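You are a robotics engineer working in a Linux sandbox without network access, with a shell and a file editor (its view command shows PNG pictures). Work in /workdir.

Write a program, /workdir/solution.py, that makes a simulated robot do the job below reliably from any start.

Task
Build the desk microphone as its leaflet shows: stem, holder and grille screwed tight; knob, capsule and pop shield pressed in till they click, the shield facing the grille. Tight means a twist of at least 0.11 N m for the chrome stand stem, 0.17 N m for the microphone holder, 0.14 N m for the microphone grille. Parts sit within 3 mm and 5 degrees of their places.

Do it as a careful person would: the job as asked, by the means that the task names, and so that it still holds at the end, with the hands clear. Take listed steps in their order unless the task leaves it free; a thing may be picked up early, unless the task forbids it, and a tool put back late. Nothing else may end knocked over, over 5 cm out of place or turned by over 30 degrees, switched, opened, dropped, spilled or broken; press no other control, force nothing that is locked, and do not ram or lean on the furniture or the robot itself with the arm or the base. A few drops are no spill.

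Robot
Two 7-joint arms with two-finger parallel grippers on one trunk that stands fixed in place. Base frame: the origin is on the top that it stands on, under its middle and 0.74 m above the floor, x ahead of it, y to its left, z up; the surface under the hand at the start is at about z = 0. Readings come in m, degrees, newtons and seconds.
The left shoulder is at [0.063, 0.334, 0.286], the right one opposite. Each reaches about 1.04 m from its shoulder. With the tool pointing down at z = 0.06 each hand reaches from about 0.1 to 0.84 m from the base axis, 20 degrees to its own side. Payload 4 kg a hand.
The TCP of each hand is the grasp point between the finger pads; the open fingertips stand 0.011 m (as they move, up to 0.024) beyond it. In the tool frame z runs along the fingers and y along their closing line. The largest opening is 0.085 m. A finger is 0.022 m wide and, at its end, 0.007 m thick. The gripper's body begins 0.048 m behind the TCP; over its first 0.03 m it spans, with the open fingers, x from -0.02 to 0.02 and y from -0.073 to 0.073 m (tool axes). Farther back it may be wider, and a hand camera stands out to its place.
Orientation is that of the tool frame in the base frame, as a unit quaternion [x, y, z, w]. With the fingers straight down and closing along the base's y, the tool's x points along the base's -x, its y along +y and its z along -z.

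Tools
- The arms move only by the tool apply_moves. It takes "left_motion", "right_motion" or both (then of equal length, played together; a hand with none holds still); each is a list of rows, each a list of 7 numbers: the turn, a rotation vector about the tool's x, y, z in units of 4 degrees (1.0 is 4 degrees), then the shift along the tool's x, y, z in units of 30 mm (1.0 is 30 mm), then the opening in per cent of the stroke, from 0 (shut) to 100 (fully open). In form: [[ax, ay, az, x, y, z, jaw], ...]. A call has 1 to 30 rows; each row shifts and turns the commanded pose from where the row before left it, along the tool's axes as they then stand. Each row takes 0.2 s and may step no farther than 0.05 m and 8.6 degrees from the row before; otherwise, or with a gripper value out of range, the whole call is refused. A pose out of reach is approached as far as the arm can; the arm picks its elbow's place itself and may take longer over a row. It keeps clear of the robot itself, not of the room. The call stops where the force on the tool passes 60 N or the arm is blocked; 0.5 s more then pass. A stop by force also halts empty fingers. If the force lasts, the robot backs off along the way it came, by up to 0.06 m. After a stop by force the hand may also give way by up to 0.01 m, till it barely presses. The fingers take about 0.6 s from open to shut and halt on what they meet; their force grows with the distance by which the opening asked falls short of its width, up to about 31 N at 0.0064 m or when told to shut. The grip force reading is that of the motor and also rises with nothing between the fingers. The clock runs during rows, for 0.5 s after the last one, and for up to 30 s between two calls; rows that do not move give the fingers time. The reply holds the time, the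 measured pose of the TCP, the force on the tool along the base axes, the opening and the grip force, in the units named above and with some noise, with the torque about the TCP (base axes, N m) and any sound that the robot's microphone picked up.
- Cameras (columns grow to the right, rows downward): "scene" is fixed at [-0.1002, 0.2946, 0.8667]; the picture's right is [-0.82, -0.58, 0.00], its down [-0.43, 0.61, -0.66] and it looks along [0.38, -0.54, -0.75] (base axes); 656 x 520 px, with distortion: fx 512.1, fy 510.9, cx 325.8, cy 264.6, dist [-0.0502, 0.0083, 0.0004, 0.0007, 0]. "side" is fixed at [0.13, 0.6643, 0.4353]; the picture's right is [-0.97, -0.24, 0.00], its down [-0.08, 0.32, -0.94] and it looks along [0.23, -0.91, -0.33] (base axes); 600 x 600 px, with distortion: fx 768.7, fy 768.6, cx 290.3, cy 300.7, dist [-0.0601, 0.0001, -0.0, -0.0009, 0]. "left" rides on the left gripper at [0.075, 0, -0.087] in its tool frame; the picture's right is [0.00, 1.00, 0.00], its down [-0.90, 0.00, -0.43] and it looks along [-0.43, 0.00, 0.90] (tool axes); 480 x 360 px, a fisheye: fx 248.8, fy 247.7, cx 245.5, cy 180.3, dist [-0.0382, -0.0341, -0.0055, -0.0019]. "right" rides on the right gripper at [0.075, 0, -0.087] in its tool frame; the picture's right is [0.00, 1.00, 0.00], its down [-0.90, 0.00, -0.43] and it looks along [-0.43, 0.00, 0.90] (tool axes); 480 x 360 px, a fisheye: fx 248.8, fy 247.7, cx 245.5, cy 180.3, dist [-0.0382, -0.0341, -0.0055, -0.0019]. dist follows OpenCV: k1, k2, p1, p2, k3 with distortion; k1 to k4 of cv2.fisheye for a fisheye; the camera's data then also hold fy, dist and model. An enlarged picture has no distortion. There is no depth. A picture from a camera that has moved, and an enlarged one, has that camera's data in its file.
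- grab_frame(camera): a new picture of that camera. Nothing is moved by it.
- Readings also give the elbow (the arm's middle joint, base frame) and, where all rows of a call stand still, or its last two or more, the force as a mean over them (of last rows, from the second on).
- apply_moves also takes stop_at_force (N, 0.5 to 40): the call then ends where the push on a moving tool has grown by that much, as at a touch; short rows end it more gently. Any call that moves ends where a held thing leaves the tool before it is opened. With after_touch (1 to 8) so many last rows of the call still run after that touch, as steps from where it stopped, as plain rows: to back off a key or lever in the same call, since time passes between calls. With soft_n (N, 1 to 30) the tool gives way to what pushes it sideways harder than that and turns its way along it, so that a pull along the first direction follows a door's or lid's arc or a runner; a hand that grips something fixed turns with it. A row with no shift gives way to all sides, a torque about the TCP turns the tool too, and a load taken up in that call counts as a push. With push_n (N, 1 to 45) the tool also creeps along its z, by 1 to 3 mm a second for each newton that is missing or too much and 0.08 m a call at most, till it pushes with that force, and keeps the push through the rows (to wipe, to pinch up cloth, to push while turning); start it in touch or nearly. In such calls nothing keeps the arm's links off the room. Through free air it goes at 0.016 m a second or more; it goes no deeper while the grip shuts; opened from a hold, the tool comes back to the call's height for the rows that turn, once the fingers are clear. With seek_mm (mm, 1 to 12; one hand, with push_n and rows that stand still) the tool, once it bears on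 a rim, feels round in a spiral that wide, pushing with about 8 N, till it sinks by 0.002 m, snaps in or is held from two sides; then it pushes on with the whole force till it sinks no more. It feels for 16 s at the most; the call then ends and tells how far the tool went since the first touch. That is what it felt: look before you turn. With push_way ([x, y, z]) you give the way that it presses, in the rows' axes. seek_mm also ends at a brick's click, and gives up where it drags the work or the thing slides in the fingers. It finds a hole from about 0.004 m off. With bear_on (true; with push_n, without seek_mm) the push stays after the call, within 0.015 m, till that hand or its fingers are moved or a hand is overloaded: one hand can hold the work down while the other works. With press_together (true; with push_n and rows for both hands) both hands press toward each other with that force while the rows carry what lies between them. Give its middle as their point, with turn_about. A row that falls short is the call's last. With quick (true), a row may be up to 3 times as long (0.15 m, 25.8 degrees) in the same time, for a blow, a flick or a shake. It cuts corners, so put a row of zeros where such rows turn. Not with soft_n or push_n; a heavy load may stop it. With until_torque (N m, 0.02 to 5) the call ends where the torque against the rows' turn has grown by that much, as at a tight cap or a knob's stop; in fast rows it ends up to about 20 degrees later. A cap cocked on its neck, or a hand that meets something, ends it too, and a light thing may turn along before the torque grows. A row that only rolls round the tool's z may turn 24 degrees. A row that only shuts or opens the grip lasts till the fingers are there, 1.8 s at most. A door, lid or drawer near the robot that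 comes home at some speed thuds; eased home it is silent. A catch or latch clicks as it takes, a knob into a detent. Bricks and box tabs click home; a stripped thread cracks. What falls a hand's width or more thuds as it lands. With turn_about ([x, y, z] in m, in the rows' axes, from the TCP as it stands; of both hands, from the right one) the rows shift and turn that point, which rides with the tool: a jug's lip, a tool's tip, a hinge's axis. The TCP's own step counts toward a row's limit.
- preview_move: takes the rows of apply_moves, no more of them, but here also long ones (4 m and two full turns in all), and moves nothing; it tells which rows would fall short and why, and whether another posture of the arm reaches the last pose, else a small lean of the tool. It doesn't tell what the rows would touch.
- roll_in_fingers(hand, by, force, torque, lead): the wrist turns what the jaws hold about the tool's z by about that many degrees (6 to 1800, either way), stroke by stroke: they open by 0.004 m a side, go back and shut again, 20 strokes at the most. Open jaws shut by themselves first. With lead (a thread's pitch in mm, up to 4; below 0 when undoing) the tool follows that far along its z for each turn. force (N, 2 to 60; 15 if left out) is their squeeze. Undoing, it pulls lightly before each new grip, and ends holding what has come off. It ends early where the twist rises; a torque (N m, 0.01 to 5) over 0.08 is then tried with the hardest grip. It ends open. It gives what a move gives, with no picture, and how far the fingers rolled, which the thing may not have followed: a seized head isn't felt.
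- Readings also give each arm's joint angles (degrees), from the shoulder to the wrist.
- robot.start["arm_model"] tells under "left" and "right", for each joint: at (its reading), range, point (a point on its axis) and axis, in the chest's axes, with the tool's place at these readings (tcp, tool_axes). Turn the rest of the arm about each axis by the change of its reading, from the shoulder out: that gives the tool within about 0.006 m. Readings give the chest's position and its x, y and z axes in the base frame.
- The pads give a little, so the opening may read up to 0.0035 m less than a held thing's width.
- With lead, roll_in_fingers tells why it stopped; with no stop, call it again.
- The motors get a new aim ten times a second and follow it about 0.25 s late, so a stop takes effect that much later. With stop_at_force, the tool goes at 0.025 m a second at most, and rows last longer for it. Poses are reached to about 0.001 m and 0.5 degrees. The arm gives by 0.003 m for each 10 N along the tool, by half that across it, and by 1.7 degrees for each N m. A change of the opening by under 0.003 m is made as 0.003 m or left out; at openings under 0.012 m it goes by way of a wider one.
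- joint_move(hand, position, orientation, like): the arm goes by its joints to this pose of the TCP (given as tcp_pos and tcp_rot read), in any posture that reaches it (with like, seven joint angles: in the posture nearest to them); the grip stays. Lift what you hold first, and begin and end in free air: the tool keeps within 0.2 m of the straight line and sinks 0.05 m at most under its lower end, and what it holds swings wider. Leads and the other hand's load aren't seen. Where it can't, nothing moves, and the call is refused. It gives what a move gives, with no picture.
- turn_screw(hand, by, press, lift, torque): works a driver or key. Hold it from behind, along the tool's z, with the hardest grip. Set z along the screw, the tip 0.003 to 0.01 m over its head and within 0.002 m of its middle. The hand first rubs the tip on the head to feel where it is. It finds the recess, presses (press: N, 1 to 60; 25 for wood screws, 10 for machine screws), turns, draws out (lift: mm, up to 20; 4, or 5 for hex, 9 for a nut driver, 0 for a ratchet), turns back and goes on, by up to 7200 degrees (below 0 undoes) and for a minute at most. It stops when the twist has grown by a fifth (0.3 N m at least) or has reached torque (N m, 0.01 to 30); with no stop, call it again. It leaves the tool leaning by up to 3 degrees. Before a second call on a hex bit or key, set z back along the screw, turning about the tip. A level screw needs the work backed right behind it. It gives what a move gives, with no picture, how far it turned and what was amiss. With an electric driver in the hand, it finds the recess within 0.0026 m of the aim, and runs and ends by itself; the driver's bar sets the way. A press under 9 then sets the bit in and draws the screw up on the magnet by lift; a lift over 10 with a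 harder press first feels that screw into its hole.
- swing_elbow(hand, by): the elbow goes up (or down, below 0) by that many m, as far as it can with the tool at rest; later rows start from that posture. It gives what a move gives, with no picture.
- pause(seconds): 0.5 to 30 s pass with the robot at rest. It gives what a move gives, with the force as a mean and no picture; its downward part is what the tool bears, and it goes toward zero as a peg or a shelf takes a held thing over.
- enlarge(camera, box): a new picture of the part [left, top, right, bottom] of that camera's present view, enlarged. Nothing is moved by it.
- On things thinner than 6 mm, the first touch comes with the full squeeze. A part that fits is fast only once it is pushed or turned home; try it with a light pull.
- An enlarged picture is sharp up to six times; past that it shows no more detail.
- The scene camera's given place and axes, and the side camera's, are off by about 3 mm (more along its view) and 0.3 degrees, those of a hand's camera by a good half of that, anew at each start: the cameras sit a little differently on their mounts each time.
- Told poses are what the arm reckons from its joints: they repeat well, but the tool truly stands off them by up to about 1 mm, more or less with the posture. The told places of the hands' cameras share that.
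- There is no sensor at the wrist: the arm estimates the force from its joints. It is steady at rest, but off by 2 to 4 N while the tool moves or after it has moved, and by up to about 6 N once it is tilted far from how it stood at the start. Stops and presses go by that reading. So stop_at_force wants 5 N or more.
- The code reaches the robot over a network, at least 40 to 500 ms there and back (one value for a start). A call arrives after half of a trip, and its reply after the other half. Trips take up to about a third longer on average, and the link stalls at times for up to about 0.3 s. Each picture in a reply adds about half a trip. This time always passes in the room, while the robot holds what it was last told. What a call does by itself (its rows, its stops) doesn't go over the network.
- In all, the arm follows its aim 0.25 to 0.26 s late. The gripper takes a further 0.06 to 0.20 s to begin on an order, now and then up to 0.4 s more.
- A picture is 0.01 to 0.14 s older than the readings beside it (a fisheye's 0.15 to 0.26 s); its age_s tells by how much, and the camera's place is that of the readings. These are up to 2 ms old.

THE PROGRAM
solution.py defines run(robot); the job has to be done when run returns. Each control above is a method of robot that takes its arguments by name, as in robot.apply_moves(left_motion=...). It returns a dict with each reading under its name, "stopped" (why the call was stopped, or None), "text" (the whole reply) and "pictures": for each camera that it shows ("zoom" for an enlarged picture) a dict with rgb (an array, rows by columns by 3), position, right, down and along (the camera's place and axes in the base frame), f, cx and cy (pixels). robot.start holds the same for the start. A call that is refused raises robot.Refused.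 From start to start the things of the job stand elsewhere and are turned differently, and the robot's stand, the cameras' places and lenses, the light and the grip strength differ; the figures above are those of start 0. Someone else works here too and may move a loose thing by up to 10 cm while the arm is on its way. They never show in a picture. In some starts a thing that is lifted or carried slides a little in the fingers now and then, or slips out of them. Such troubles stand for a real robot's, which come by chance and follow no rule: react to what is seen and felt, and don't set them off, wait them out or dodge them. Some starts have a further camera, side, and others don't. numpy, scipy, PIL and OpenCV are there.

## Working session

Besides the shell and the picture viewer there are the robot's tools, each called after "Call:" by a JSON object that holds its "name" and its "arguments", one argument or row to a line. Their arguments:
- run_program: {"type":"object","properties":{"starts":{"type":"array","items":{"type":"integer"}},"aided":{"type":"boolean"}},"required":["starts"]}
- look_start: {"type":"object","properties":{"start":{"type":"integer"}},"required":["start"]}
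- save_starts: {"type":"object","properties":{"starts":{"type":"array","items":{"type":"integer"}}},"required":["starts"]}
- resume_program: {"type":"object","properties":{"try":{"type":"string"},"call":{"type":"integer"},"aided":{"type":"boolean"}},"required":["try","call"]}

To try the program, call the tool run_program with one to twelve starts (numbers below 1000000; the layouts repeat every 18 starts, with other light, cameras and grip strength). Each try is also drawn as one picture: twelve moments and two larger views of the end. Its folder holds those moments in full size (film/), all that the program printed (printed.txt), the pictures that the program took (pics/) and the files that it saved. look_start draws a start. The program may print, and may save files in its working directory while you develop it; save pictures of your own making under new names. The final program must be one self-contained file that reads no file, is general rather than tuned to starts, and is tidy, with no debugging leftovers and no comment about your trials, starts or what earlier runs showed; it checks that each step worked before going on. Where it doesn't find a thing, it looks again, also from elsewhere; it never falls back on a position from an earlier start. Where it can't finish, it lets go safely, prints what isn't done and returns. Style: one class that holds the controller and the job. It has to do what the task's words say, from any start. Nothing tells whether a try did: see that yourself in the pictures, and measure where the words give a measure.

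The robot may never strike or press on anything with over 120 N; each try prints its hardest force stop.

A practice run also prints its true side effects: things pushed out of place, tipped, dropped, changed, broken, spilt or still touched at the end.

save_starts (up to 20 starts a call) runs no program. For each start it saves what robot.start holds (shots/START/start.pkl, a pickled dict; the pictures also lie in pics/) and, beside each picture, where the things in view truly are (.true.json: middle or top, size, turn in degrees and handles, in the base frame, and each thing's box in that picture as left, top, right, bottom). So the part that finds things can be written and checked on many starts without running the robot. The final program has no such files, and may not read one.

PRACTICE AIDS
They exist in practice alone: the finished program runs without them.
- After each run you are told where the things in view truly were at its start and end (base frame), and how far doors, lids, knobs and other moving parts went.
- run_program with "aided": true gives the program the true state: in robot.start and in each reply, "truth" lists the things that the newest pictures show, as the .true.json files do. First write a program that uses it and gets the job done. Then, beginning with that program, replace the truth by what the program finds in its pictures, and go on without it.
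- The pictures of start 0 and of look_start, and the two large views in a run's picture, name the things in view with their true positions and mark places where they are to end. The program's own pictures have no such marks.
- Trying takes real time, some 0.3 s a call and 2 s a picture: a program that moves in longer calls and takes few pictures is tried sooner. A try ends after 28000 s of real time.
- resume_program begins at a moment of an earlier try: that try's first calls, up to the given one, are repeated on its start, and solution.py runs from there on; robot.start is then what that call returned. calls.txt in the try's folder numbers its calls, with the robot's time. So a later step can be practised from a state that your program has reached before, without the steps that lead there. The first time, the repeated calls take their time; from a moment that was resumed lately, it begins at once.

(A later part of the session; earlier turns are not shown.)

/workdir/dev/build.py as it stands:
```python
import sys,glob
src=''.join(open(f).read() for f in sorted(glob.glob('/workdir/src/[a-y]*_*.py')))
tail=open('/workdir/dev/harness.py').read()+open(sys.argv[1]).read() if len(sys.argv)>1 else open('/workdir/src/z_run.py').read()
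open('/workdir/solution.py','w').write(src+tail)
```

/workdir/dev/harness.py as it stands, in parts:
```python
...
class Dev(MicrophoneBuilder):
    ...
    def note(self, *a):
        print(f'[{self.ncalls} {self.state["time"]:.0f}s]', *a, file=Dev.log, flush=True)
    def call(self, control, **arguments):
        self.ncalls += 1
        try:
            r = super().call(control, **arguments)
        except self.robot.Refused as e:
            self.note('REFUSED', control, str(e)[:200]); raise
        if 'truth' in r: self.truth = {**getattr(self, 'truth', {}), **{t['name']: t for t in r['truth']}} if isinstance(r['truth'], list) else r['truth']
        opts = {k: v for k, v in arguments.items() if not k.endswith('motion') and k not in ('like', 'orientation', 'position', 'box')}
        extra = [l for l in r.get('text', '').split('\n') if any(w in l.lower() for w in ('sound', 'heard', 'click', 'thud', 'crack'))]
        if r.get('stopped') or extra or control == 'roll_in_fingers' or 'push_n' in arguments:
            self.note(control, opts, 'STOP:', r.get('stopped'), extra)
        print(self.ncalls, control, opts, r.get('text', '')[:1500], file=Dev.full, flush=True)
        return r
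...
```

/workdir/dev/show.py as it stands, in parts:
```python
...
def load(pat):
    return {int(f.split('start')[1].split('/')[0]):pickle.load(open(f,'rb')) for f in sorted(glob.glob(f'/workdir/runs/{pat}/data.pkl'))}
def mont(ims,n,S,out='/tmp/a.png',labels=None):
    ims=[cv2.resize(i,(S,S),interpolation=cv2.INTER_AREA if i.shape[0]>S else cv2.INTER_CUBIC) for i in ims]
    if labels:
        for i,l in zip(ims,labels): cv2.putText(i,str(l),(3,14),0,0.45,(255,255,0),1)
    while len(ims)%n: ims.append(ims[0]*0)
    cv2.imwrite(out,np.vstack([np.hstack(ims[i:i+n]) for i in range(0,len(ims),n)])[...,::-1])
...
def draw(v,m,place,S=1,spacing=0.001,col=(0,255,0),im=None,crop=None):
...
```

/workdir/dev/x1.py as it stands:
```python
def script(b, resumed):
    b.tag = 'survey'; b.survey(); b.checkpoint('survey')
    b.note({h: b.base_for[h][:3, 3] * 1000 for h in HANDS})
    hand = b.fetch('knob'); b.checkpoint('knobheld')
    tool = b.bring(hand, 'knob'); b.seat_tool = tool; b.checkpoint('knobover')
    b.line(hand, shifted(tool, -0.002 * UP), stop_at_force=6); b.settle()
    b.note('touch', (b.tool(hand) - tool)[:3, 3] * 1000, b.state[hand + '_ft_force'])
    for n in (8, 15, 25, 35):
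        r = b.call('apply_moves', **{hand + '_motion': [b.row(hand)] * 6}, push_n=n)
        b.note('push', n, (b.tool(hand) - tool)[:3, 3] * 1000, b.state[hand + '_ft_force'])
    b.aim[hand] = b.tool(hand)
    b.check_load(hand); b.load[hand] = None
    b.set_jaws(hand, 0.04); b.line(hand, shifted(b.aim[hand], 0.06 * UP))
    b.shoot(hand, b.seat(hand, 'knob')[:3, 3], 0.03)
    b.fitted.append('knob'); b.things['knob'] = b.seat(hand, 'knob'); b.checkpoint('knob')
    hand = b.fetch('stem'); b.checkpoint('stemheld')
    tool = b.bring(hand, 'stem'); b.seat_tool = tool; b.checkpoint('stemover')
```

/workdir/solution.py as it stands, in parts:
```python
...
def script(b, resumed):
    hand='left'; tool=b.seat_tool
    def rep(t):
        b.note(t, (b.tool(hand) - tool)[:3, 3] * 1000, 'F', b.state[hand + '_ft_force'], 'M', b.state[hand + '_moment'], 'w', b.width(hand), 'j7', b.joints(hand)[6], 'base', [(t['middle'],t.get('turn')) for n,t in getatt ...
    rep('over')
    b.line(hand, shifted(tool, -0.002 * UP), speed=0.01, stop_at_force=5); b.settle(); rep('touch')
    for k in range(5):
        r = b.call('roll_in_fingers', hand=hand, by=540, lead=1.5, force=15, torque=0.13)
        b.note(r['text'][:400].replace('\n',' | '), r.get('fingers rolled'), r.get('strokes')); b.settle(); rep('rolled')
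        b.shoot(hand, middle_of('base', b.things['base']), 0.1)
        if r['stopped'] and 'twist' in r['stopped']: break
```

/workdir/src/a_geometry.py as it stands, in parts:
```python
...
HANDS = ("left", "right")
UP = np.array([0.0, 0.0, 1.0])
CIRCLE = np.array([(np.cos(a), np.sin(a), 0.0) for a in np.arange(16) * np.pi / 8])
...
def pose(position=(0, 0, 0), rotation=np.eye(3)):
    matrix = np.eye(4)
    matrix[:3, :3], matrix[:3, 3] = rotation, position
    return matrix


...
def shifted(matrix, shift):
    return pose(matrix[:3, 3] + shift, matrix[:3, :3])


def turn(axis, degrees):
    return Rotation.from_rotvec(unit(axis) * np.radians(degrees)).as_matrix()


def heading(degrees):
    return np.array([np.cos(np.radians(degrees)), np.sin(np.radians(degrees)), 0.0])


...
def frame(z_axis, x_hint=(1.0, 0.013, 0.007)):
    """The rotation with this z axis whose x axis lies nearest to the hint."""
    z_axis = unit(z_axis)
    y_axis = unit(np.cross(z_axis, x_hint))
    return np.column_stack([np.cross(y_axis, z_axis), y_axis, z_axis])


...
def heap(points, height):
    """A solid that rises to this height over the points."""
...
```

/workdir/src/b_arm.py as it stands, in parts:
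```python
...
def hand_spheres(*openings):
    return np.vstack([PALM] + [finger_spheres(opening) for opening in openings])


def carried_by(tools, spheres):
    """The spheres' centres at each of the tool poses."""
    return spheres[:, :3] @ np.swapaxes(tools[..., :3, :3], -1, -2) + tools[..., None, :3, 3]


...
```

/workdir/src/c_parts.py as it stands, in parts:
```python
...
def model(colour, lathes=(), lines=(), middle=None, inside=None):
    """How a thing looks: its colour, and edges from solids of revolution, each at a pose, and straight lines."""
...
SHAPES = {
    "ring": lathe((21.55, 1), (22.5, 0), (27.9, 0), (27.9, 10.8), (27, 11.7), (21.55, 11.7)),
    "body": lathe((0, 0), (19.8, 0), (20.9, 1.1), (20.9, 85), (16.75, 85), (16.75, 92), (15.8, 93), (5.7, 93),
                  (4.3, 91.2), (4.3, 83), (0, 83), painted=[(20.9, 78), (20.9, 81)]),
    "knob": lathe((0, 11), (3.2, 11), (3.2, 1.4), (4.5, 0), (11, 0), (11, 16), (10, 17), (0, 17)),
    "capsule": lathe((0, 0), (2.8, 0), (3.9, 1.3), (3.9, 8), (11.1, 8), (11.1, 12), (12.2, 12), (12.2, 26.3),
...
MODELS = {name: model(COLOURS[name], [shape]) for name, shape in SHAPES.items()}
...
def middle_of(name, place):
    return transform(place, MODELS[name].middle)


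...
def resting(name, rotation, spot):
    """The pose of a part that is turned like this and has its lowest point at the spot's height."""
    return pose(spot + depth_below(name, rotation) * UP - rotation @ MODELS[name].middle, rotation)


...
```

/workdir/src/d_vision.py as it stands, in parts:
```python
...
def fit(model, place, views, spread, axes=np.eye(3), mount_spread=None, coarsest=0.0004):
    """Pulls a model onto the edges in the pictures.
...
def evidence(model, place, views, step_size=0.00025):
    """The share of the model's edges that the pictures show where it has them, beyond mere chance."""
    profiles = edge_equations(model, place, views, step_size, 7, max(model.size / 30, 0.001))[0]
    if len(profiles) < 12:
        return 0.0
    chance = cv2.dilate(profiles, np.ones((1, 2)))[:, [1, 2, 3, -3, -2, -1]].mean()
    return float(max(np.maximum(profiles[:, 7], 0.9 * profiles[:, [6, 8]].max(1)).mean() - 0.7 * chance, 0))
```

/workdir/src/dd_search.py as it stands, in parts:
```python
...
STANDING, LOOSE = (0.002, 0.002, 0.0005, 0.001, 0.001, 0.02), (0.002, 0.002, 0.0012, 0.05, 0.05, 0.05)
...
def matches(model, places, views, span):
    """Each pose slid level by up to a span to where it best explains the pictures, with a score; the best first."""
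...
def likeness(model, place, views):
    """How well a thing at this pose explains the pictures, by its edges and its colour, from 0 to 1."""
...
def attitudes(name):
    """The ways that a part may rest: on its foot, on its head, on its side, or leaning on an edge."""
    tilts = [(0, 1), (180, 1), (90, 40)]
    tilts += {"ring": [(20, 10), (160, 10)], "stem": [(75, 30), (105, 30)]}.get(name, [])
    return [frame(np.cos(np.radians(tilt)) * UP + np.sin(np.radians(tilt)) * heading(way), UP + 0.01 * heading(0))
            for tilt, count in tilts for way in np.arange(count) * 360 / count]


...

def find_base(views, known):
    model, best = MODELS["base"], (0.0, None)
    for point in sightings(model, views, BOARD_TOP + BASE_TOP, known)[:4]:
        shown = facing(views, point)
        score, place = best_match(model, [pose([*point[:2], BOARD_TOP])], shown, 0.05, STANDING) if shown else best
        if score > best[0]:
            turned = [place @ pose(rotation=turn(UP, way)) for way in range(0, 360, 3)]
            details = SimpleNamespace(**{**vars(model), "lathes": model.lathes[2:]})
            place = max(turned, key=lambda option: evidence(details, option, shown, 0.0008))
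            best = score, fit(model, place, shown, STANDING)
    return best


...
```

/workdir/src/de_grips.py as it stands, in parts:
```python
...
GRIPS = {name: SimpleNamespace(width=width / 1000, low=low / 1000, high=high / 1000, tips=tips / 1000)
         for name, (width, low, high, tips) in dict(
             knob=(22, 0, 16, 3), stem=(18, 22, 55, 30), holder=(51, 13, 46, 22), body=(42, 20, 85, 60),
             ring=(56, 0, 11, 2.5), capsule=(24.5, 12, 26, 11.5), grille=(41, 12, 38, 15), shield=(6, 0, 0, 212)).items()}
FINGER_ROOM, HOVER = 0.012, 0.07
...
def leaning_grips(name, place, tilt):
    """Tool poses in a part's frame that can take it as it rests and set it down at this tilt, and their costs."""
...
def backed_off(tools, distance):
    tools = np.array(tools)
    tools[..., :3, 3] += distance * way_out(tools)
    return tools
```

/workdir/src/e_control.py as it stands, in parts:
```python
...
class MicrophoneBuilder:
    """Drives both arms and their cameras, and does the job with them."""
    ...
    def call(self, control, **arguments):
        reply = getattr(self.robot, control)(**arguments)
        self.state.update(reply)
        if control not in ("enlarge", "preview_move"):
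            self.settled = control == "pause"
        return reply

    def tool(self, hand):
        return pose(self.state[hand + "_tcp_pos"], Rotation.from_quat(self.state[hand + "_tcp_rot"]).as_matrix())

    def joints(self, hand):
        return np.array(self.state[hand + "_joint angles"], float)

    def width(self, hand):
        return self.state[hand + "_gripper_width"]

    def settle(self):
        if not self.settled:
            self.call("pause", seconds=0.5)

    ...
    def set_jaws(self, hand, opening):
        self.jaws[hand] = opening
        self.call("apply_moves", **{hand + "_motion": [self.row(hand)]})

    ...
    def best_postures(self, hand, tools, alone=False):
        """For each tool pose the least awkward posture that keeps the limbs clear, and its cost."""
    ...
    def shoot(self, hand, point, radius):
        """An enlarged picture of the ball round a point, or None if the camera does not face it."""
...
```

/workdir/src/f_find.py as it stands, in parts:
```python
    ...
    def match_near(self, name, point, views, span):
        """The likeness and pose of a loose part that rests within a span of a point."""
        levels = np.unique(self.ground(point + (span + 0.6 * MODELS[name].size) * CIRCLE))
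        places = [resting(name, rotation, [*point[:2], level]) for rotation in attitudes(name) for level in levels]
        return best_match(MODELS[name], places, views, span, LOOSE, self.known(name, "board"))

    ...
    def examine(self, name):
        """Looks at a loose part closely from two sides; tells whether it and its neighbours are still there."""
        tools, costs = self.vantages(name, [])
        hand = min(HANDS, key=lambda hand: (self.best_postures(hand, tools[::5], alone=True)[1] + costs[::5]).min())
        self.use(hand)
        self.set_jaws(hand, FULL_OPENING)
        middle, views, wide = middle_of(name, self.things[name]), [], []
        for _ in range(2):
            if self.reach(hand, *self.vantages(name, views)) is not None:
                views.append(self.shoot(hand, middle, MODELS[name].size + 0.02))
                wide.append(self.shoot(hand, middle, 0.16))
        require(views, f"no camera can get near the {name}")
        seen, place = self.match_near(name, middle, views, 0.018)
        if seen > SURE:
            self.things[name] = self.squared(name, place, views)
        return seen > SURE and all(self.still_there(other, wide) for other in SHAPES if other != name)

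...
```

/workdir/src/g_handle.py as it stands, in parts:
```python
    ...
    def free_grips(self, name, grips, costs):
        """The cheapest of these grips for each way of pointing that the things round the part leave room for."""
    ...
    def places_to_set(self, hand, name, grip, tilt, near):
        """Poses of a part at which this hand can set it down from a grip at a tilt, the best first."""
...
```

View /tmp/a.png

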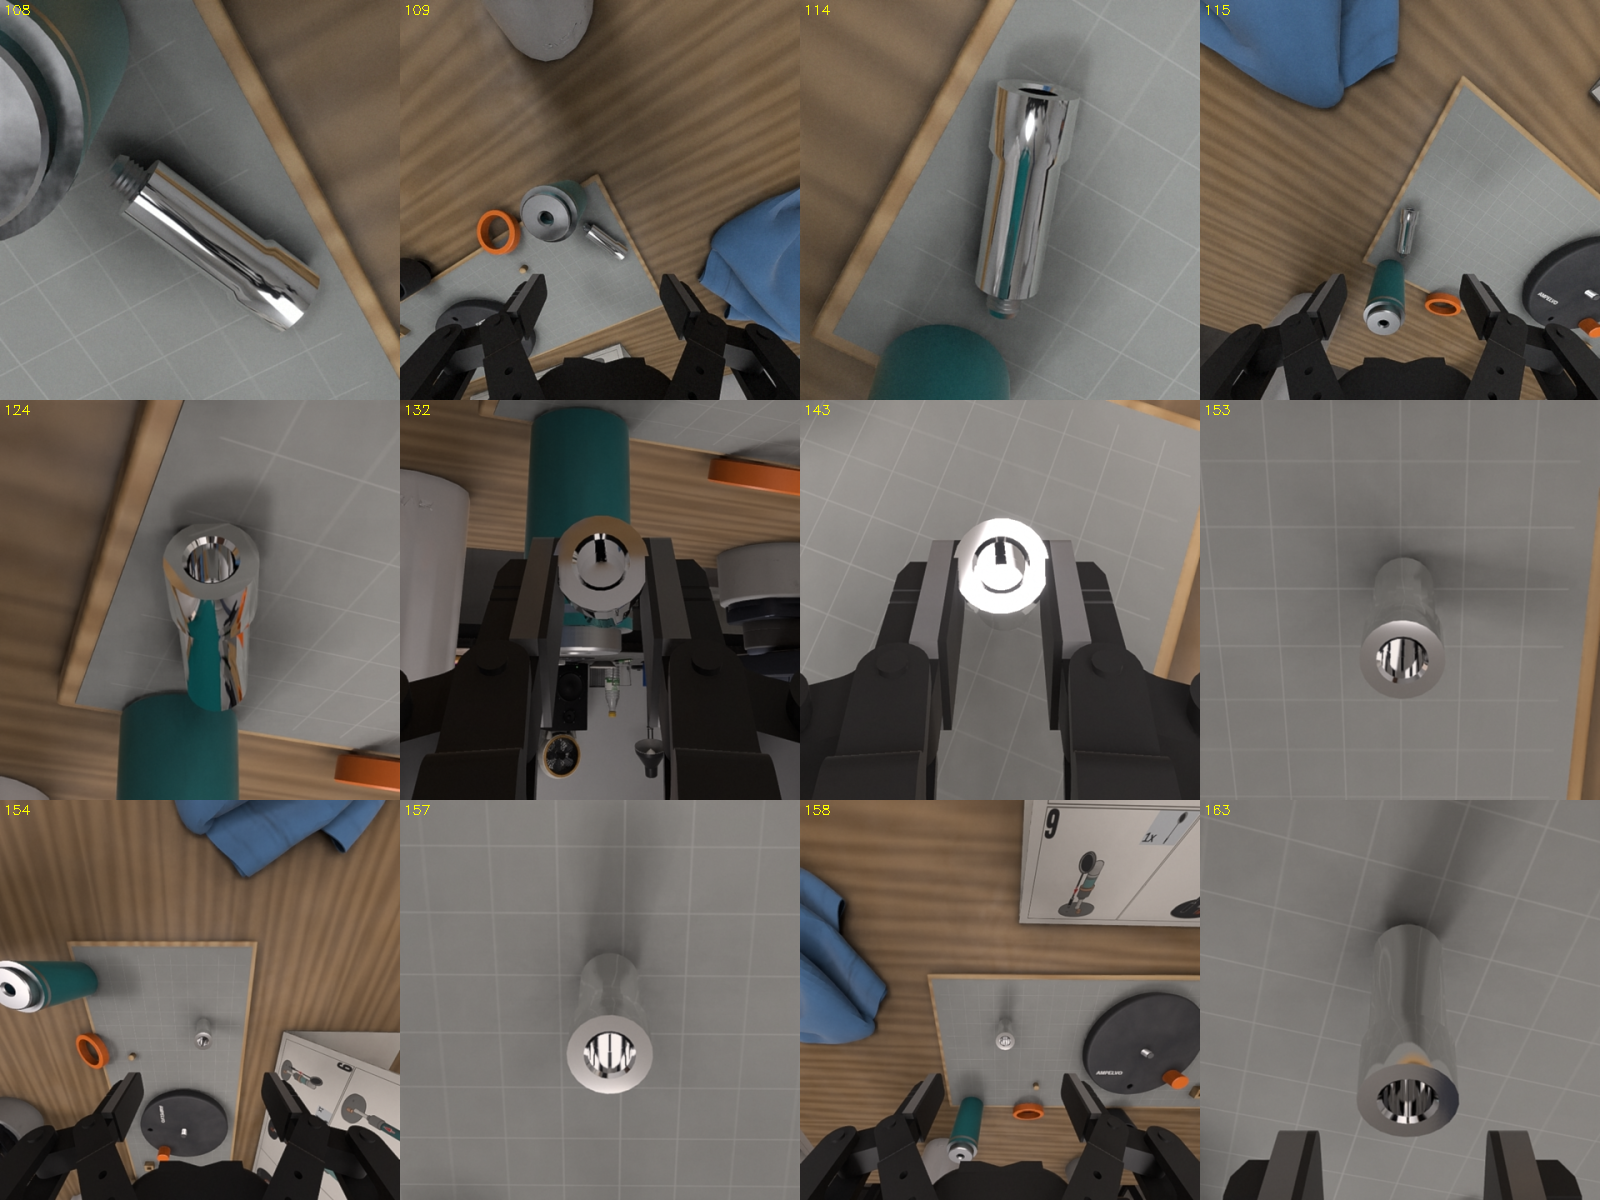

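```bash
cd /workdir; cat >> dev/show.py <<'E'
def shots(run,*calls):
    d=pickle.load(open(glob.glob(f'/workdir/runs/{run}*/data.pkl')[0],'rb'))
    out=[SimpleNamespace(**{**v,'blurred':{},'covered':None,'robot':[]}) for v in d['views'] if not calls or v['call'] in calls]
    for v in out: v.place=v.told@v.err
    return out
def builder(run,ck):
    d=pickle.load(open(glob.glob(f'/workdir/runs/{run}*/ck_{ck}.pkl')[0],'rb')); b=MicrophoneBuilder.__new__(MicrophoneBuilder); vars(b).update(d); b.clutter=[heap(c,0.05) for c in d['cloth']]; return b
E
cat > /tmp/v2.py <<'E'
import sys; sys.path.insert(0,'/workdir/dev')
from show import *
V=shots('009_start8',108,114); b=builder('009_start8','knob'); m=MODELS['stem']
mid=middle_of('stem',b.things['stem']); print(mid,b.things['stem'][:3,2])
places=[resting('stem',r,[*mid[:2],0.012]) for r in attitudes('stem')]
ims=[]
for sc,p in matches(m,places,V,0.018)[:8]:
    q=fit(m,p,V,LOOSE,coarsest=0.00036)
    print('%.3f'%sc,p[:3,2],middle_of('stem',p),'->',q[:3,2],middle_of('stem',q),'%.3f %.3f'%(likeness(m,q,V),evidence(m,q,V)))
sc,q=b.match_near('stem',mid,V,0.018); print(sc,q[:3,2])
mont([draw(v,m,q,S=2) for v in V],2,700)
E
python3 /tmp/v2.py
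```

```text
[0.272 0.269 0.012] [-0.928 -0.372  0.017]
0.287 [0.951 0.309 0.   ] [0.284 0.277 0.023] -> [0.941 0.336 0.02 ] [0.284 0.273 0.023] 0.275 0.275
0.286 [-0.882 -0.393 -0.259] [0.275 0.274 0.027] -> [-0.878 -0.422 -0.226] [0.276 0.269 0.026] 0.292 0.292
0.285 [-0.945 -0.201  0.259] [0.275 0.275 0.03 ] -> [-0.928 -0.267  0.259] [0.276 0.272 0.03 ] 0.230 0.230
0.278 [-0.951 -0.309  0.   ] [0.273 0.274 0.023] -> [-0.933 -0.358  0.045] [0.275 0.274 0.023] 0.237 0.237
0.277 [0.891 0.454 0.   ] [0.284 0.276 0.023] -> [0.9   0.435 0.018] [0.284 0.274 0.021] 0.223 0.223
0.269 [0.882 0.393 0.259] [0.283 0.278 0.03 ] -> [0.868 0.402 0.292] [0.284 0.275 0.03 ] 0.250 0.250
0.268 [-0.891 -0.454  0.   ] [0.275 0.272 0.023] -> [-0.904 -0.428  0.   ] [0.276 0.269 0.022] 0.305 0.305
0.265 [ 0.945  0.201 -0.259] [0.284 0.278 0.027] -> [ 0.937  0.211 -0.279] [0.287 0.277 0.028] 0.166 0.166
0.26954553672709247 [0.941 0.339 0.021]
```

View /tmp/a.png

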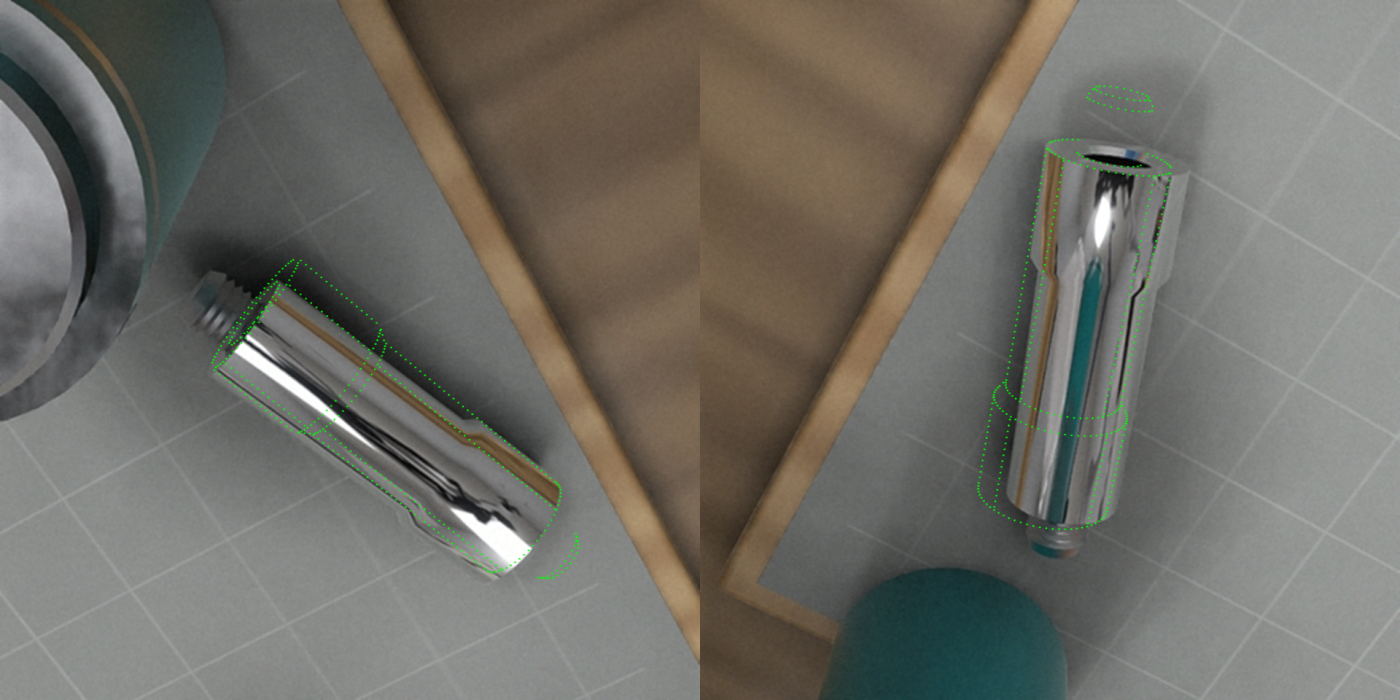

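```bash
cd /workdir; cat /tmp/t12.py; cat > /tmp/v3.py <<'E'
import sys,time; sys.path.insert(0,'/workdir/dev')
from show import *
V=shots('009_start8',108,114); b=builder('009_start8','knob'); m=MODELS['stem']
mid=middle_of('stem',b.things['stem'])
for way in (197,199,201,203,205):
    p=resting('stem',frame(heading(way),UP),[.277,.267,0.012])
    sc,p2=matches(m,[p],V,0.018)[0]
    t=time.time(); q=fit(m,p,V,LOOSE,coarsest=0.00036); t=time.time()-t
    print(way,'%.3f'%sc,middle_of('stem',p2),q[:3,2],middle_of('stem',q),'%.3f'%likeness(m,q,V),t)
E
python3 /tmp/v3.py
```

```text
import sys,time; sys.path.insert(0,'/workdir/dev')
from show import *
D=load('007*'); E=pickle.load(open('/workdir/dev/err.pkl','rb')); ims=[]; rng=np.random.default_rng(0)
for s,d in D.items():
    line=f'{s}: '
    for n in SHAPES:
        V=views(d,n,err=E[s])[:2]
        if not V or (s,n)==(1,'holder'): continue
        c=np.array(d['truth'][n]['centre']); p=c+rng.normal(size=3)*0.002
        sc,P=best_match(MODELS[n],[resting(n,R,[*p[:2],l]) for R in attitudes(n) for l in (0,0.012)],V,0.012,LOOSE)
        e=np.linalg.norm(middle_of(n,P)-c)*1000; dt=angle_between(P[:3,2],UP)-d['truth'][n]['tilt']
        line+=f"{n[:4]}{len(V)} {sc:.2f} {e:.1f} {dt:.0f}{'!!' if e>3 or abs(dt)>4 else ''} | "
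        if n=='stem': ims+=[draw(v,MODELS[n],P,2,0.002,crop=0.04) for v in V]
    print(line)
mont(ims,4,400)
197 0.271 [0.274 0.273 0.022] [-0.929 -0.369 -0.008] [0.277 0.268 0.021] 0.492 0.0785520076751709
199 0.268 [0.274 0.273 0.022] [-0.929 -0.369 -0.008] [0.277 0.268 0.021] 0.492 0.07104611396789551
201 0.281 [0.275 0.272 0.022] [-0.929 -0.37  -0.008] [0.277 0.268 0.021] 0.492 0.06501626968383789
203 0.284 [0.275 0.272 0.022] [-0.929 -0.37  -0.008] [0.277 0.268 0.021] 0.491 0.06744194030761719
205 0.280 [0.275 0.272 0.022] [-0.929 -0.37  -0.008] [0.277 0.268 0.021] 0.494 0.06192302703857422
```

```bash
cd /workdir; python3 - <<'E'
p='src/dd_search.py'; s=open(p).read()
s=s.replace('''def find_base(views, known):''','''def end_for_end(model, place):
    return place @ pose(model.middle, turn((1, 0, 0), 180)) @ pose(-model.middle)


def polished(model, seen, place, views):
    """The best likeness and pose that fitting anew from all round a pose gives, also with the thing end for end."""
    for _ in range(3):
        flipped = end_for_end(model, place)
        starts = [shifted(start, distance * way) for way in CIRCLE[::2]
                  for start, distance in ((place, 0.005), (flipped, 0.004), (flipped, 0.009))]
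        fits = [fit(model, start, views, LOOSE) for start in starts]
        scores = [likeness(model, option, views) for option in fits]
        if max(scores) < seen + 0.01:
            break
        seen, place = max(scores), fits[int(np.argmax(scores))]
    return seen, place


def find_base(views, known):''')
open(p,'w').write(s)
p='src/f_find.py'; s=open(p).read()
s=s.replace('''        seen, place = self.match_near(name, middle, views, 0.018)
''','''        seen, place = self.match_near(name, middle, views, 0.018)
        if seen > 0.1:
            seen, place = polished(MODELS[name], seen, place, views)
''')
open(p,'w').write(s)
E
cat > /tmp/v4.py <<'E'
import sys,time; sys.path.insert(0,'/workdir/dev')
from show import *
V=shots('009_start8',108,114); b=builder('009_start8','knob'); m=MODELS['stem']
mid=middle_of('stem',b.things['stem']); t=time.time()
sc,q=b.match_near('stem',mid,V,0.018); print(sc,time.time()-t); sc,q=polished(m,sc,q,V); print(sc,q[:3,2],middle_of('stem',q),time.time()-t)
P=b.things['stem']=resting('stem',frame(-UP),np.array([.37,.199,.012]))
for tilt in (0,90):
    G,c=leaning_grips('stem',P,tilt); g,cc=b.free_grips('stem',G,c); print(tilt,len(G),len(g))
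    for h in HANDS if len(g) else ():
        cost=b.best_postures(h,backed_off(P@g,HOVER),alone=True)[1]; print(h,np.isfinite(cost).sum(),[len(b.places_to_set(h,'stem',g[k],tilt,P[:3,3])) for k in np.argsort(cost+cc)[:4]])
E
python3 /tmp/v4.py
```

```text
0.26954553672709247 0.7542245388031006
0.494816158565032 [-0.929 -0.369 -0.009] [0.277 0.268 0.021] 4.6690473556518555
0 0 0
90 0 0
```

```bash
cd /workdir; cat > /tmp/v5.py <<'E'
import sys,time; sys.path.insert(0,'/workdir/dev')
from show import *
import collections
for name in SHAPES:
  line=name+': '
  for rest,tilt in ((180,90),(90,0),(90,90),(0,0),(0,90)):
    P=resting(name,frame(np.cos(np.radians(rest))*UP+np.sin(np.radians(rest))*heading(0),(0.01,1,0)),np.array([.37,.199,0]))
    G,c=leaning_grips(name,P,tilt)
    w=GRIPS[name].width; sp=hand_spheres(w,w+FINGER_ROOM); room=(carried_by(P@G,sp)[...,2]-sp[:,3]).min(1) if len(G) else np.zeros(0)
    ok=room>0.001
    line+=f'{rest}>{tilt} {len(G)} {sorted(set(np.round(np.degrees(np.arccos(-G[ok,2,2]))).astype(int).tolist()))} | '
  print(line)
E
python3 /tmp/v5.py
```

```text
ring: 180>90 11376 [120, 135, 150] | 90>0 10 [45] | 90>90 7320 [30, 45, 60, 75, 90, 105, 120, 135, 150] | 0>0 312 [-9223372036854775808, 0, 15, 45] | 0>90 11376 [45] | 
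body: 180>90 6840 [120, 135, 150] | 90>0 2285 [30, 45, 60] | 90>90 5220 [30, 45, 60, 75, 90, 105, 120, 135, 150] | 0>0 15720 [-9223372036854775808, 0, 15, 30, 45, 60] | 0>90 7128 [30, 45, 60] | 
knob: 180>90 1296 [120, 150] | 90>0 85 [] | 90>90 1470 [30, 45, 60, 75, 90, 105, 120, 135, 150] | 0>0 1320 [-9223372036854775808, 0, 15, 30, 45, 60] | 0>90 1296 [] | 
capsule: 180>90 1680 [] | 90>0 1240 [30, 45, 60] | 90>90 1630 [30, 45, 60, 75, 90, 105, 120, 135, 150] | 0>0 10464 [-9223372036854775808, 0, 15, 30, 45, 60] | 0>90 1680 [30, 45, 60] | 
holder: 180>90 10224 [120, 135, 150] | 90>0 1950 [30, 45, 60] | 90>90 6900 [30, 45, 60, 75, 90, 105, 120, 135, 150] | 0>0 15528 [-9223372036854775808, 0, 15, 30, 45, 60] | 0>90 10896 [30, 45, 60] | 
grille: 180>90 5184 [120, 135, 150] | 90>0 1435 [30, 45, 60] | 90>90 3850 [30, 45, 60, 75, 90, 105, 120, 135, 150] | 0>0 11280 [-9223372036854775808, 0, 15, 30, 45, 60] | 0>90 5184 [30, 45, 60] | 
stem: 180>90 0 [] | 90>0 1795 [30, 60] | 90>90 460 [75, 90, 105] | 0>0 13416 [-9223372036854775808, 0, 15, 30, 45, 60] | 0>90 0 [] | /tmp/v5.py:11: RuntimeWarning: invalid value encountered in arccos
  line+=f'{rest}>{tilt} {len(G)} {sorted(set(np.round(np.degrees(np.arccos(-G[ok,2,2]))).astype(int).tolist()))} | '
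/tmp/v5.py:11: RuntimeWarning: invalid value encountered in cast
  line+=f'{rest}>{tilt} {len(G)} {sorted(set(np.round(np.degrees(np.arccos(-G[ok,2,2]))).astype(int).tolist()))} | '
```

```bash
cd /workdir; tail -2 runs/010_start11/calls.txt
cat > dev/x2.py <<'E'

def script(b, resumed):
    hand='left'; tool=b.seat_tool; b.aim[hand]=b.tool(hand)
    def rep(t):
        T=getattr(b,'truth',{})
        b.note(t, (b.tool(hand) - tool)[:3, 3] * 1000, 'F', b.state[hand + '_ft_force'], 'M', b.state[hand + '_moment'], 'w', b.width(hand), 'j7', b.joints(hand)[6], [(n[-5:],t.get('turn', t.get('yaw'))) for n,t in T.items() if 'base' in n or 'stem' in n])
    rep('over')
    b.set_jaws(hand,0); b.settle(); rep('shut')
    for k in range(8):
        b.line(hand, b.aim[hand] @ pose(rotation=turn(UP,1.0))); b.settle(); rep('turn')
    b.set_jaws(hand,0.03)
    for tq in (0.2,0.3,0.45):
        r = b.call('roll_in_fingers', hand=hand, by=90, lead=2, force=15, torque=tq)
        b.note(r.get('fingers rolled'), r.get('strokes')); b.settle(); b.shoot(hand, middle_of('base', b.things['base']), 0.1); rep('rolled')
    b.note(next(iter(b.truth.values())))
E
python3 dev/build.py dev/x2.py
```

```text
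185 379.6 s pause
186 379.7 s enlarge
```

Call:
{"name": "resume_program", "arguments": {
  "try": "010_start11",
  "call": 186,
  "aided": true
}}

```text
start 11: the program ran to its end; ended at 440 s after 28 calls; force stops 0; side effects: none; picture: runs/011_start11/film.png
truly, at the start (base frame, m): teal microphone body middle [0.183, -0.023, 0.047], turned -134.0 degrees; orange channel ring middle [0.124, 0.069, 0.006], turned 84.0 degrees; chrome stand stem middle [0.337, 0.124, 0.022], turned 81.0 degrees; microphone holder middle [0.236, 0.221, 0.035], turned 71.0 degrees; gold capsule middle [0.317, -0.241, 0.026], turned -90.0 degrees; microphone grille middle [0.227, -0.262, 0.033], turned -167.0 degrees; orange gain knob middle [0.461, -0.244, 0.009], turned 94.0 degrees; pop shield middle [0.377, -0.282, 0.129], turned -90.0 degrees; microphone base middle [0.335, -0.05, 0.028], turned -90.0 degrees; microphone board middle [0.32, -0.05, 0.013], turned -90.0 degrees; microphone leaflet middle [0.6, -0.071, 0.133], turned -90.0 degrees
truly, at the end (base frame, m): teal microphone body middle [0.183, -0.023, 0.047], turned -134.0 degrees; orange channel ring middle [0.124, 0.069, 0.006], turned 84.0 degrees; chrome stand stem middle [0.336, -0.051, 0.064], turned -152.0 degrees; microphone holder middle [0.236, 0.221, 0.035], turned 71.0 degrees; gold capsule middle [0.317, -0.241, 0.026], turned -90.0 degrees; microphone grille middle [0.227, -0.263, 0.033], turned -167.0 degrees; orange gain knob middle [0.296, -0.103, 0.043], turned 4.0 degrees; pop shield middle [0.381, -0.279, 0.129], turned -89.0 degrees; microphone base middle [0.336, -0.051, 0.028], turned -89.0 degrees; microphone board middle [0.32, -0.05, 0.013],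 turned -90.0 degrees; microphone leaflet middle [0.6, -0.071, 0.133], turned -90.0 degrees
```

```bash
cd /workdir; d=$(ls -d runs/* | tail -1); echo $d; cat $d/log.txt | cut -c1-400
```

```text
runs/011_start11
[179 380s] over [ 0.55  0.47 -0.26] F [-1.3, -0.5, 0.3] M [0.08, -0.12, 0.12] w 0.0289 j7 88.3 []
[181 382s] shut [ 0.55  0.57 -0.16] F [-1.3, -0.3, 0.4] M [0.08, -0.13, 0.14] w 0.0187 j7 88.3 [(' stem', -150.0), (' base', -89.0)]
[183 384s] turn [ 0.55  0.47 -0.26] F [-1.4, -0.2, -0.1] M [0.01, -0.15, 0.25] w 0.0187 j7 88.9 [(' stem', -151.0), (' base', -89.0)]
[185 386s] turn [ 0.55  0.47 -0.26] F [-1.5, -0.1, 0.2] M [0.02, -0.16, 0.27] w 0.0187 j7 89.6 [(' stem', -151.0), (' base', -89.0)]
[187 388s] turn [ 0.45  0.47 -0.26] F [-1.9, -0.3, 0.3] M [-0.09, -0.13, 0.4] w 0.0187 j7 90.5 [(' stem', -152.0), (' base', -89.0)]
[189 389s] turn [ 0.35  0.47 -0.26] F [-1.7, 0.0, 0.1] M [-0.14, -0.09, 0.39] w 0.0187 j7 90.9 [(' stem', -152.0), (' base', -89.0)]
[191 391s] turn [ 0.25  0.47 -0.26] F [-1.7, 0.2, 0.0] M [-0.13, -0.06, 0.36] w 0.0187 j7 91.8 [(' stem', -152.0), (' base', -89.0)]
[193 393s] turn [ 0.15  0.47 -0.26] F [-0.8, 0.2, 0.2] M [-0.13, 0.05, 0.35] w 0.0187 j7 92.8 [(' stem', -152.0), (' base', -89.0)]
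[195 395s] turn [-0.25  0.57 -0.46] F [-1.8, -0.2, -0.5] M [-0.13, -0.03, 0.35] w 0.0187 j7 93.7 [(' stem', -152.0), (' base', -89.0)]
[197 397s] turn [-0.35  0.57 -0.36] F [-1.6, 0.0, -0.4] M [-0.13, -0.08, 0.31] w 0.0187 j7 94.6 [(' stem', -152.0), (' base', -89.0)]
[199 410s] roll_in_fingers {'hand': 'left', 'by': 90, 'lead': 2, 'force': 15, 'torque': 0.2} STOP: the twist at the wrist rose to the torque asked for []
[199 410s] 1.0 2
[201 411s] rolled [-0.55  0.57 -0.76] F [-1.0, 0.0, -0.3] M [0.01, -0.11, -0.01] w 0.0286 j7 109.1 [(' stem', -151.0), (' base', -89.0)]
[202 422s] roll_in_fingers {'hand': 'left', 'by': 90, 'lead': 2, 'force': 15, 'torque': 0.3} STOP: the twist at the wrist rose to the torque asked for []
[202 422s] 2.0 2
[204 423s] rolled [-0.25  0.47 -0.76] F [-1.0, -0.5, 0.2] M [0.06, -0.17, 0.04] w 0.0286 j7 112.9 [(' stem', -152.0), (' base', -89.0)]
[205 439s] roll_in_fingers {'hand': 'left', 'by': 90, 'lead': 2, 'force': 15, 'torque': 0.45} STOP: None []
[205 439s] 90.0 2
[207 440s] rolled [-1.25  1.57 -0.76] F [0.1, -1.2, 0.2] M [0.13, 0.01, 0.02] w 0.0286 j7 137.1 [(' stem', -152.0), (' base', -89.0)]
[207 440s] {'name': 'teal microphone body', 'centre': [0.183, -0.023, 0.047], 'size': [0.042, 0.042, 0.093], 'yaw': -134.0, 'tilt': 0, 'foot_top_z': [0.0, 0.093]}
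```

```bash
cd /workdir; awk '/^[0-9]+ [a-z_]+ \{/{n=$1} n>=89 && n<=98' runs/009_start8/full.txt | grep -E "^[0-9]+ |left_tcp_pos|left_ft|gripper_w|heard|stopped|push|felt" | grep -v right | tr '\n' ' ' | sed 's/ \([0-9]* [a-z_]* {\)/\n\1/g' | cut -c1-330; grep -B1 -A3 -i "refus" runs/009_start8/calls.txt | head
```

```text
89 pause {'seconds': 0.5} time: 158.3 left_tcp_pos: [0.2948, -0.0505, 0.0625] left_ft_force: [0.3, -2.4, 0.1] left_gripper_width: 0.0217
90 apply_moves {'push_n': 8} time: 160.1 left_tcp_pos: [0.295, -0.0507, 0.0623] left_ft_force: [-0.8, -0.7, 6.2] left_gripper_width: 0.0217
91 apply_moves {'push_n': 15} time: 161.8 left_tcp_pos: [0.2947, -0.0509, 0.0611] left_ft_force: [-3.7, 1.0, 14.5] left_gripper_width: 0.0217 heard: snap
92 apply_moves {'push_n': 25} time: 163.6 left_tcp_pos: [0.2952, -0.0514, 0.0573] left_ft_force: [-3.5, 2.5, 22.7] left_gripper_width: 0.0213
93 apply_moves {'push_n': 35} time: 165.3 left_tcp_pos: [0.2953, -0.0519, 0.0562] left_ft_force: [-5.2, 6.0, 35.2] left_gripper_width: 0.0213
94 pause {'seconds': 0.5} time: 166.3 left_tcp_pos: [0.2954, -0.0519, 0.0562] left_ft_force: [-5.2, 5.9, 35.3] left_gripper_width: 0.0213
95 enlarge {'camera': 'left'} 4.59 times; it has an f, cx and cy of its own
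96 apply_moves {} time: 168.0 left_tcp_pos: [0.2953, -0.0518, 0.0561] left_ft_force: [-0.3, 0.7, 0.0] left_gripper_width: 0.0405
97 apply_moves {} time: 169.0 left_tcp_pos: [0.2956, -0.05, 0.1001] left_ft_force: [0.8, 0.4, -1.8] left_gripper_width: 0.0405
98 pause {'seconds': 0.5} time: 170.0 left_tcp_pos: [0.2952, -0.05, 0.0995] left_ft_force: [1.1, 0.8, -2.0] left_gripper_width: 0.0405 
```

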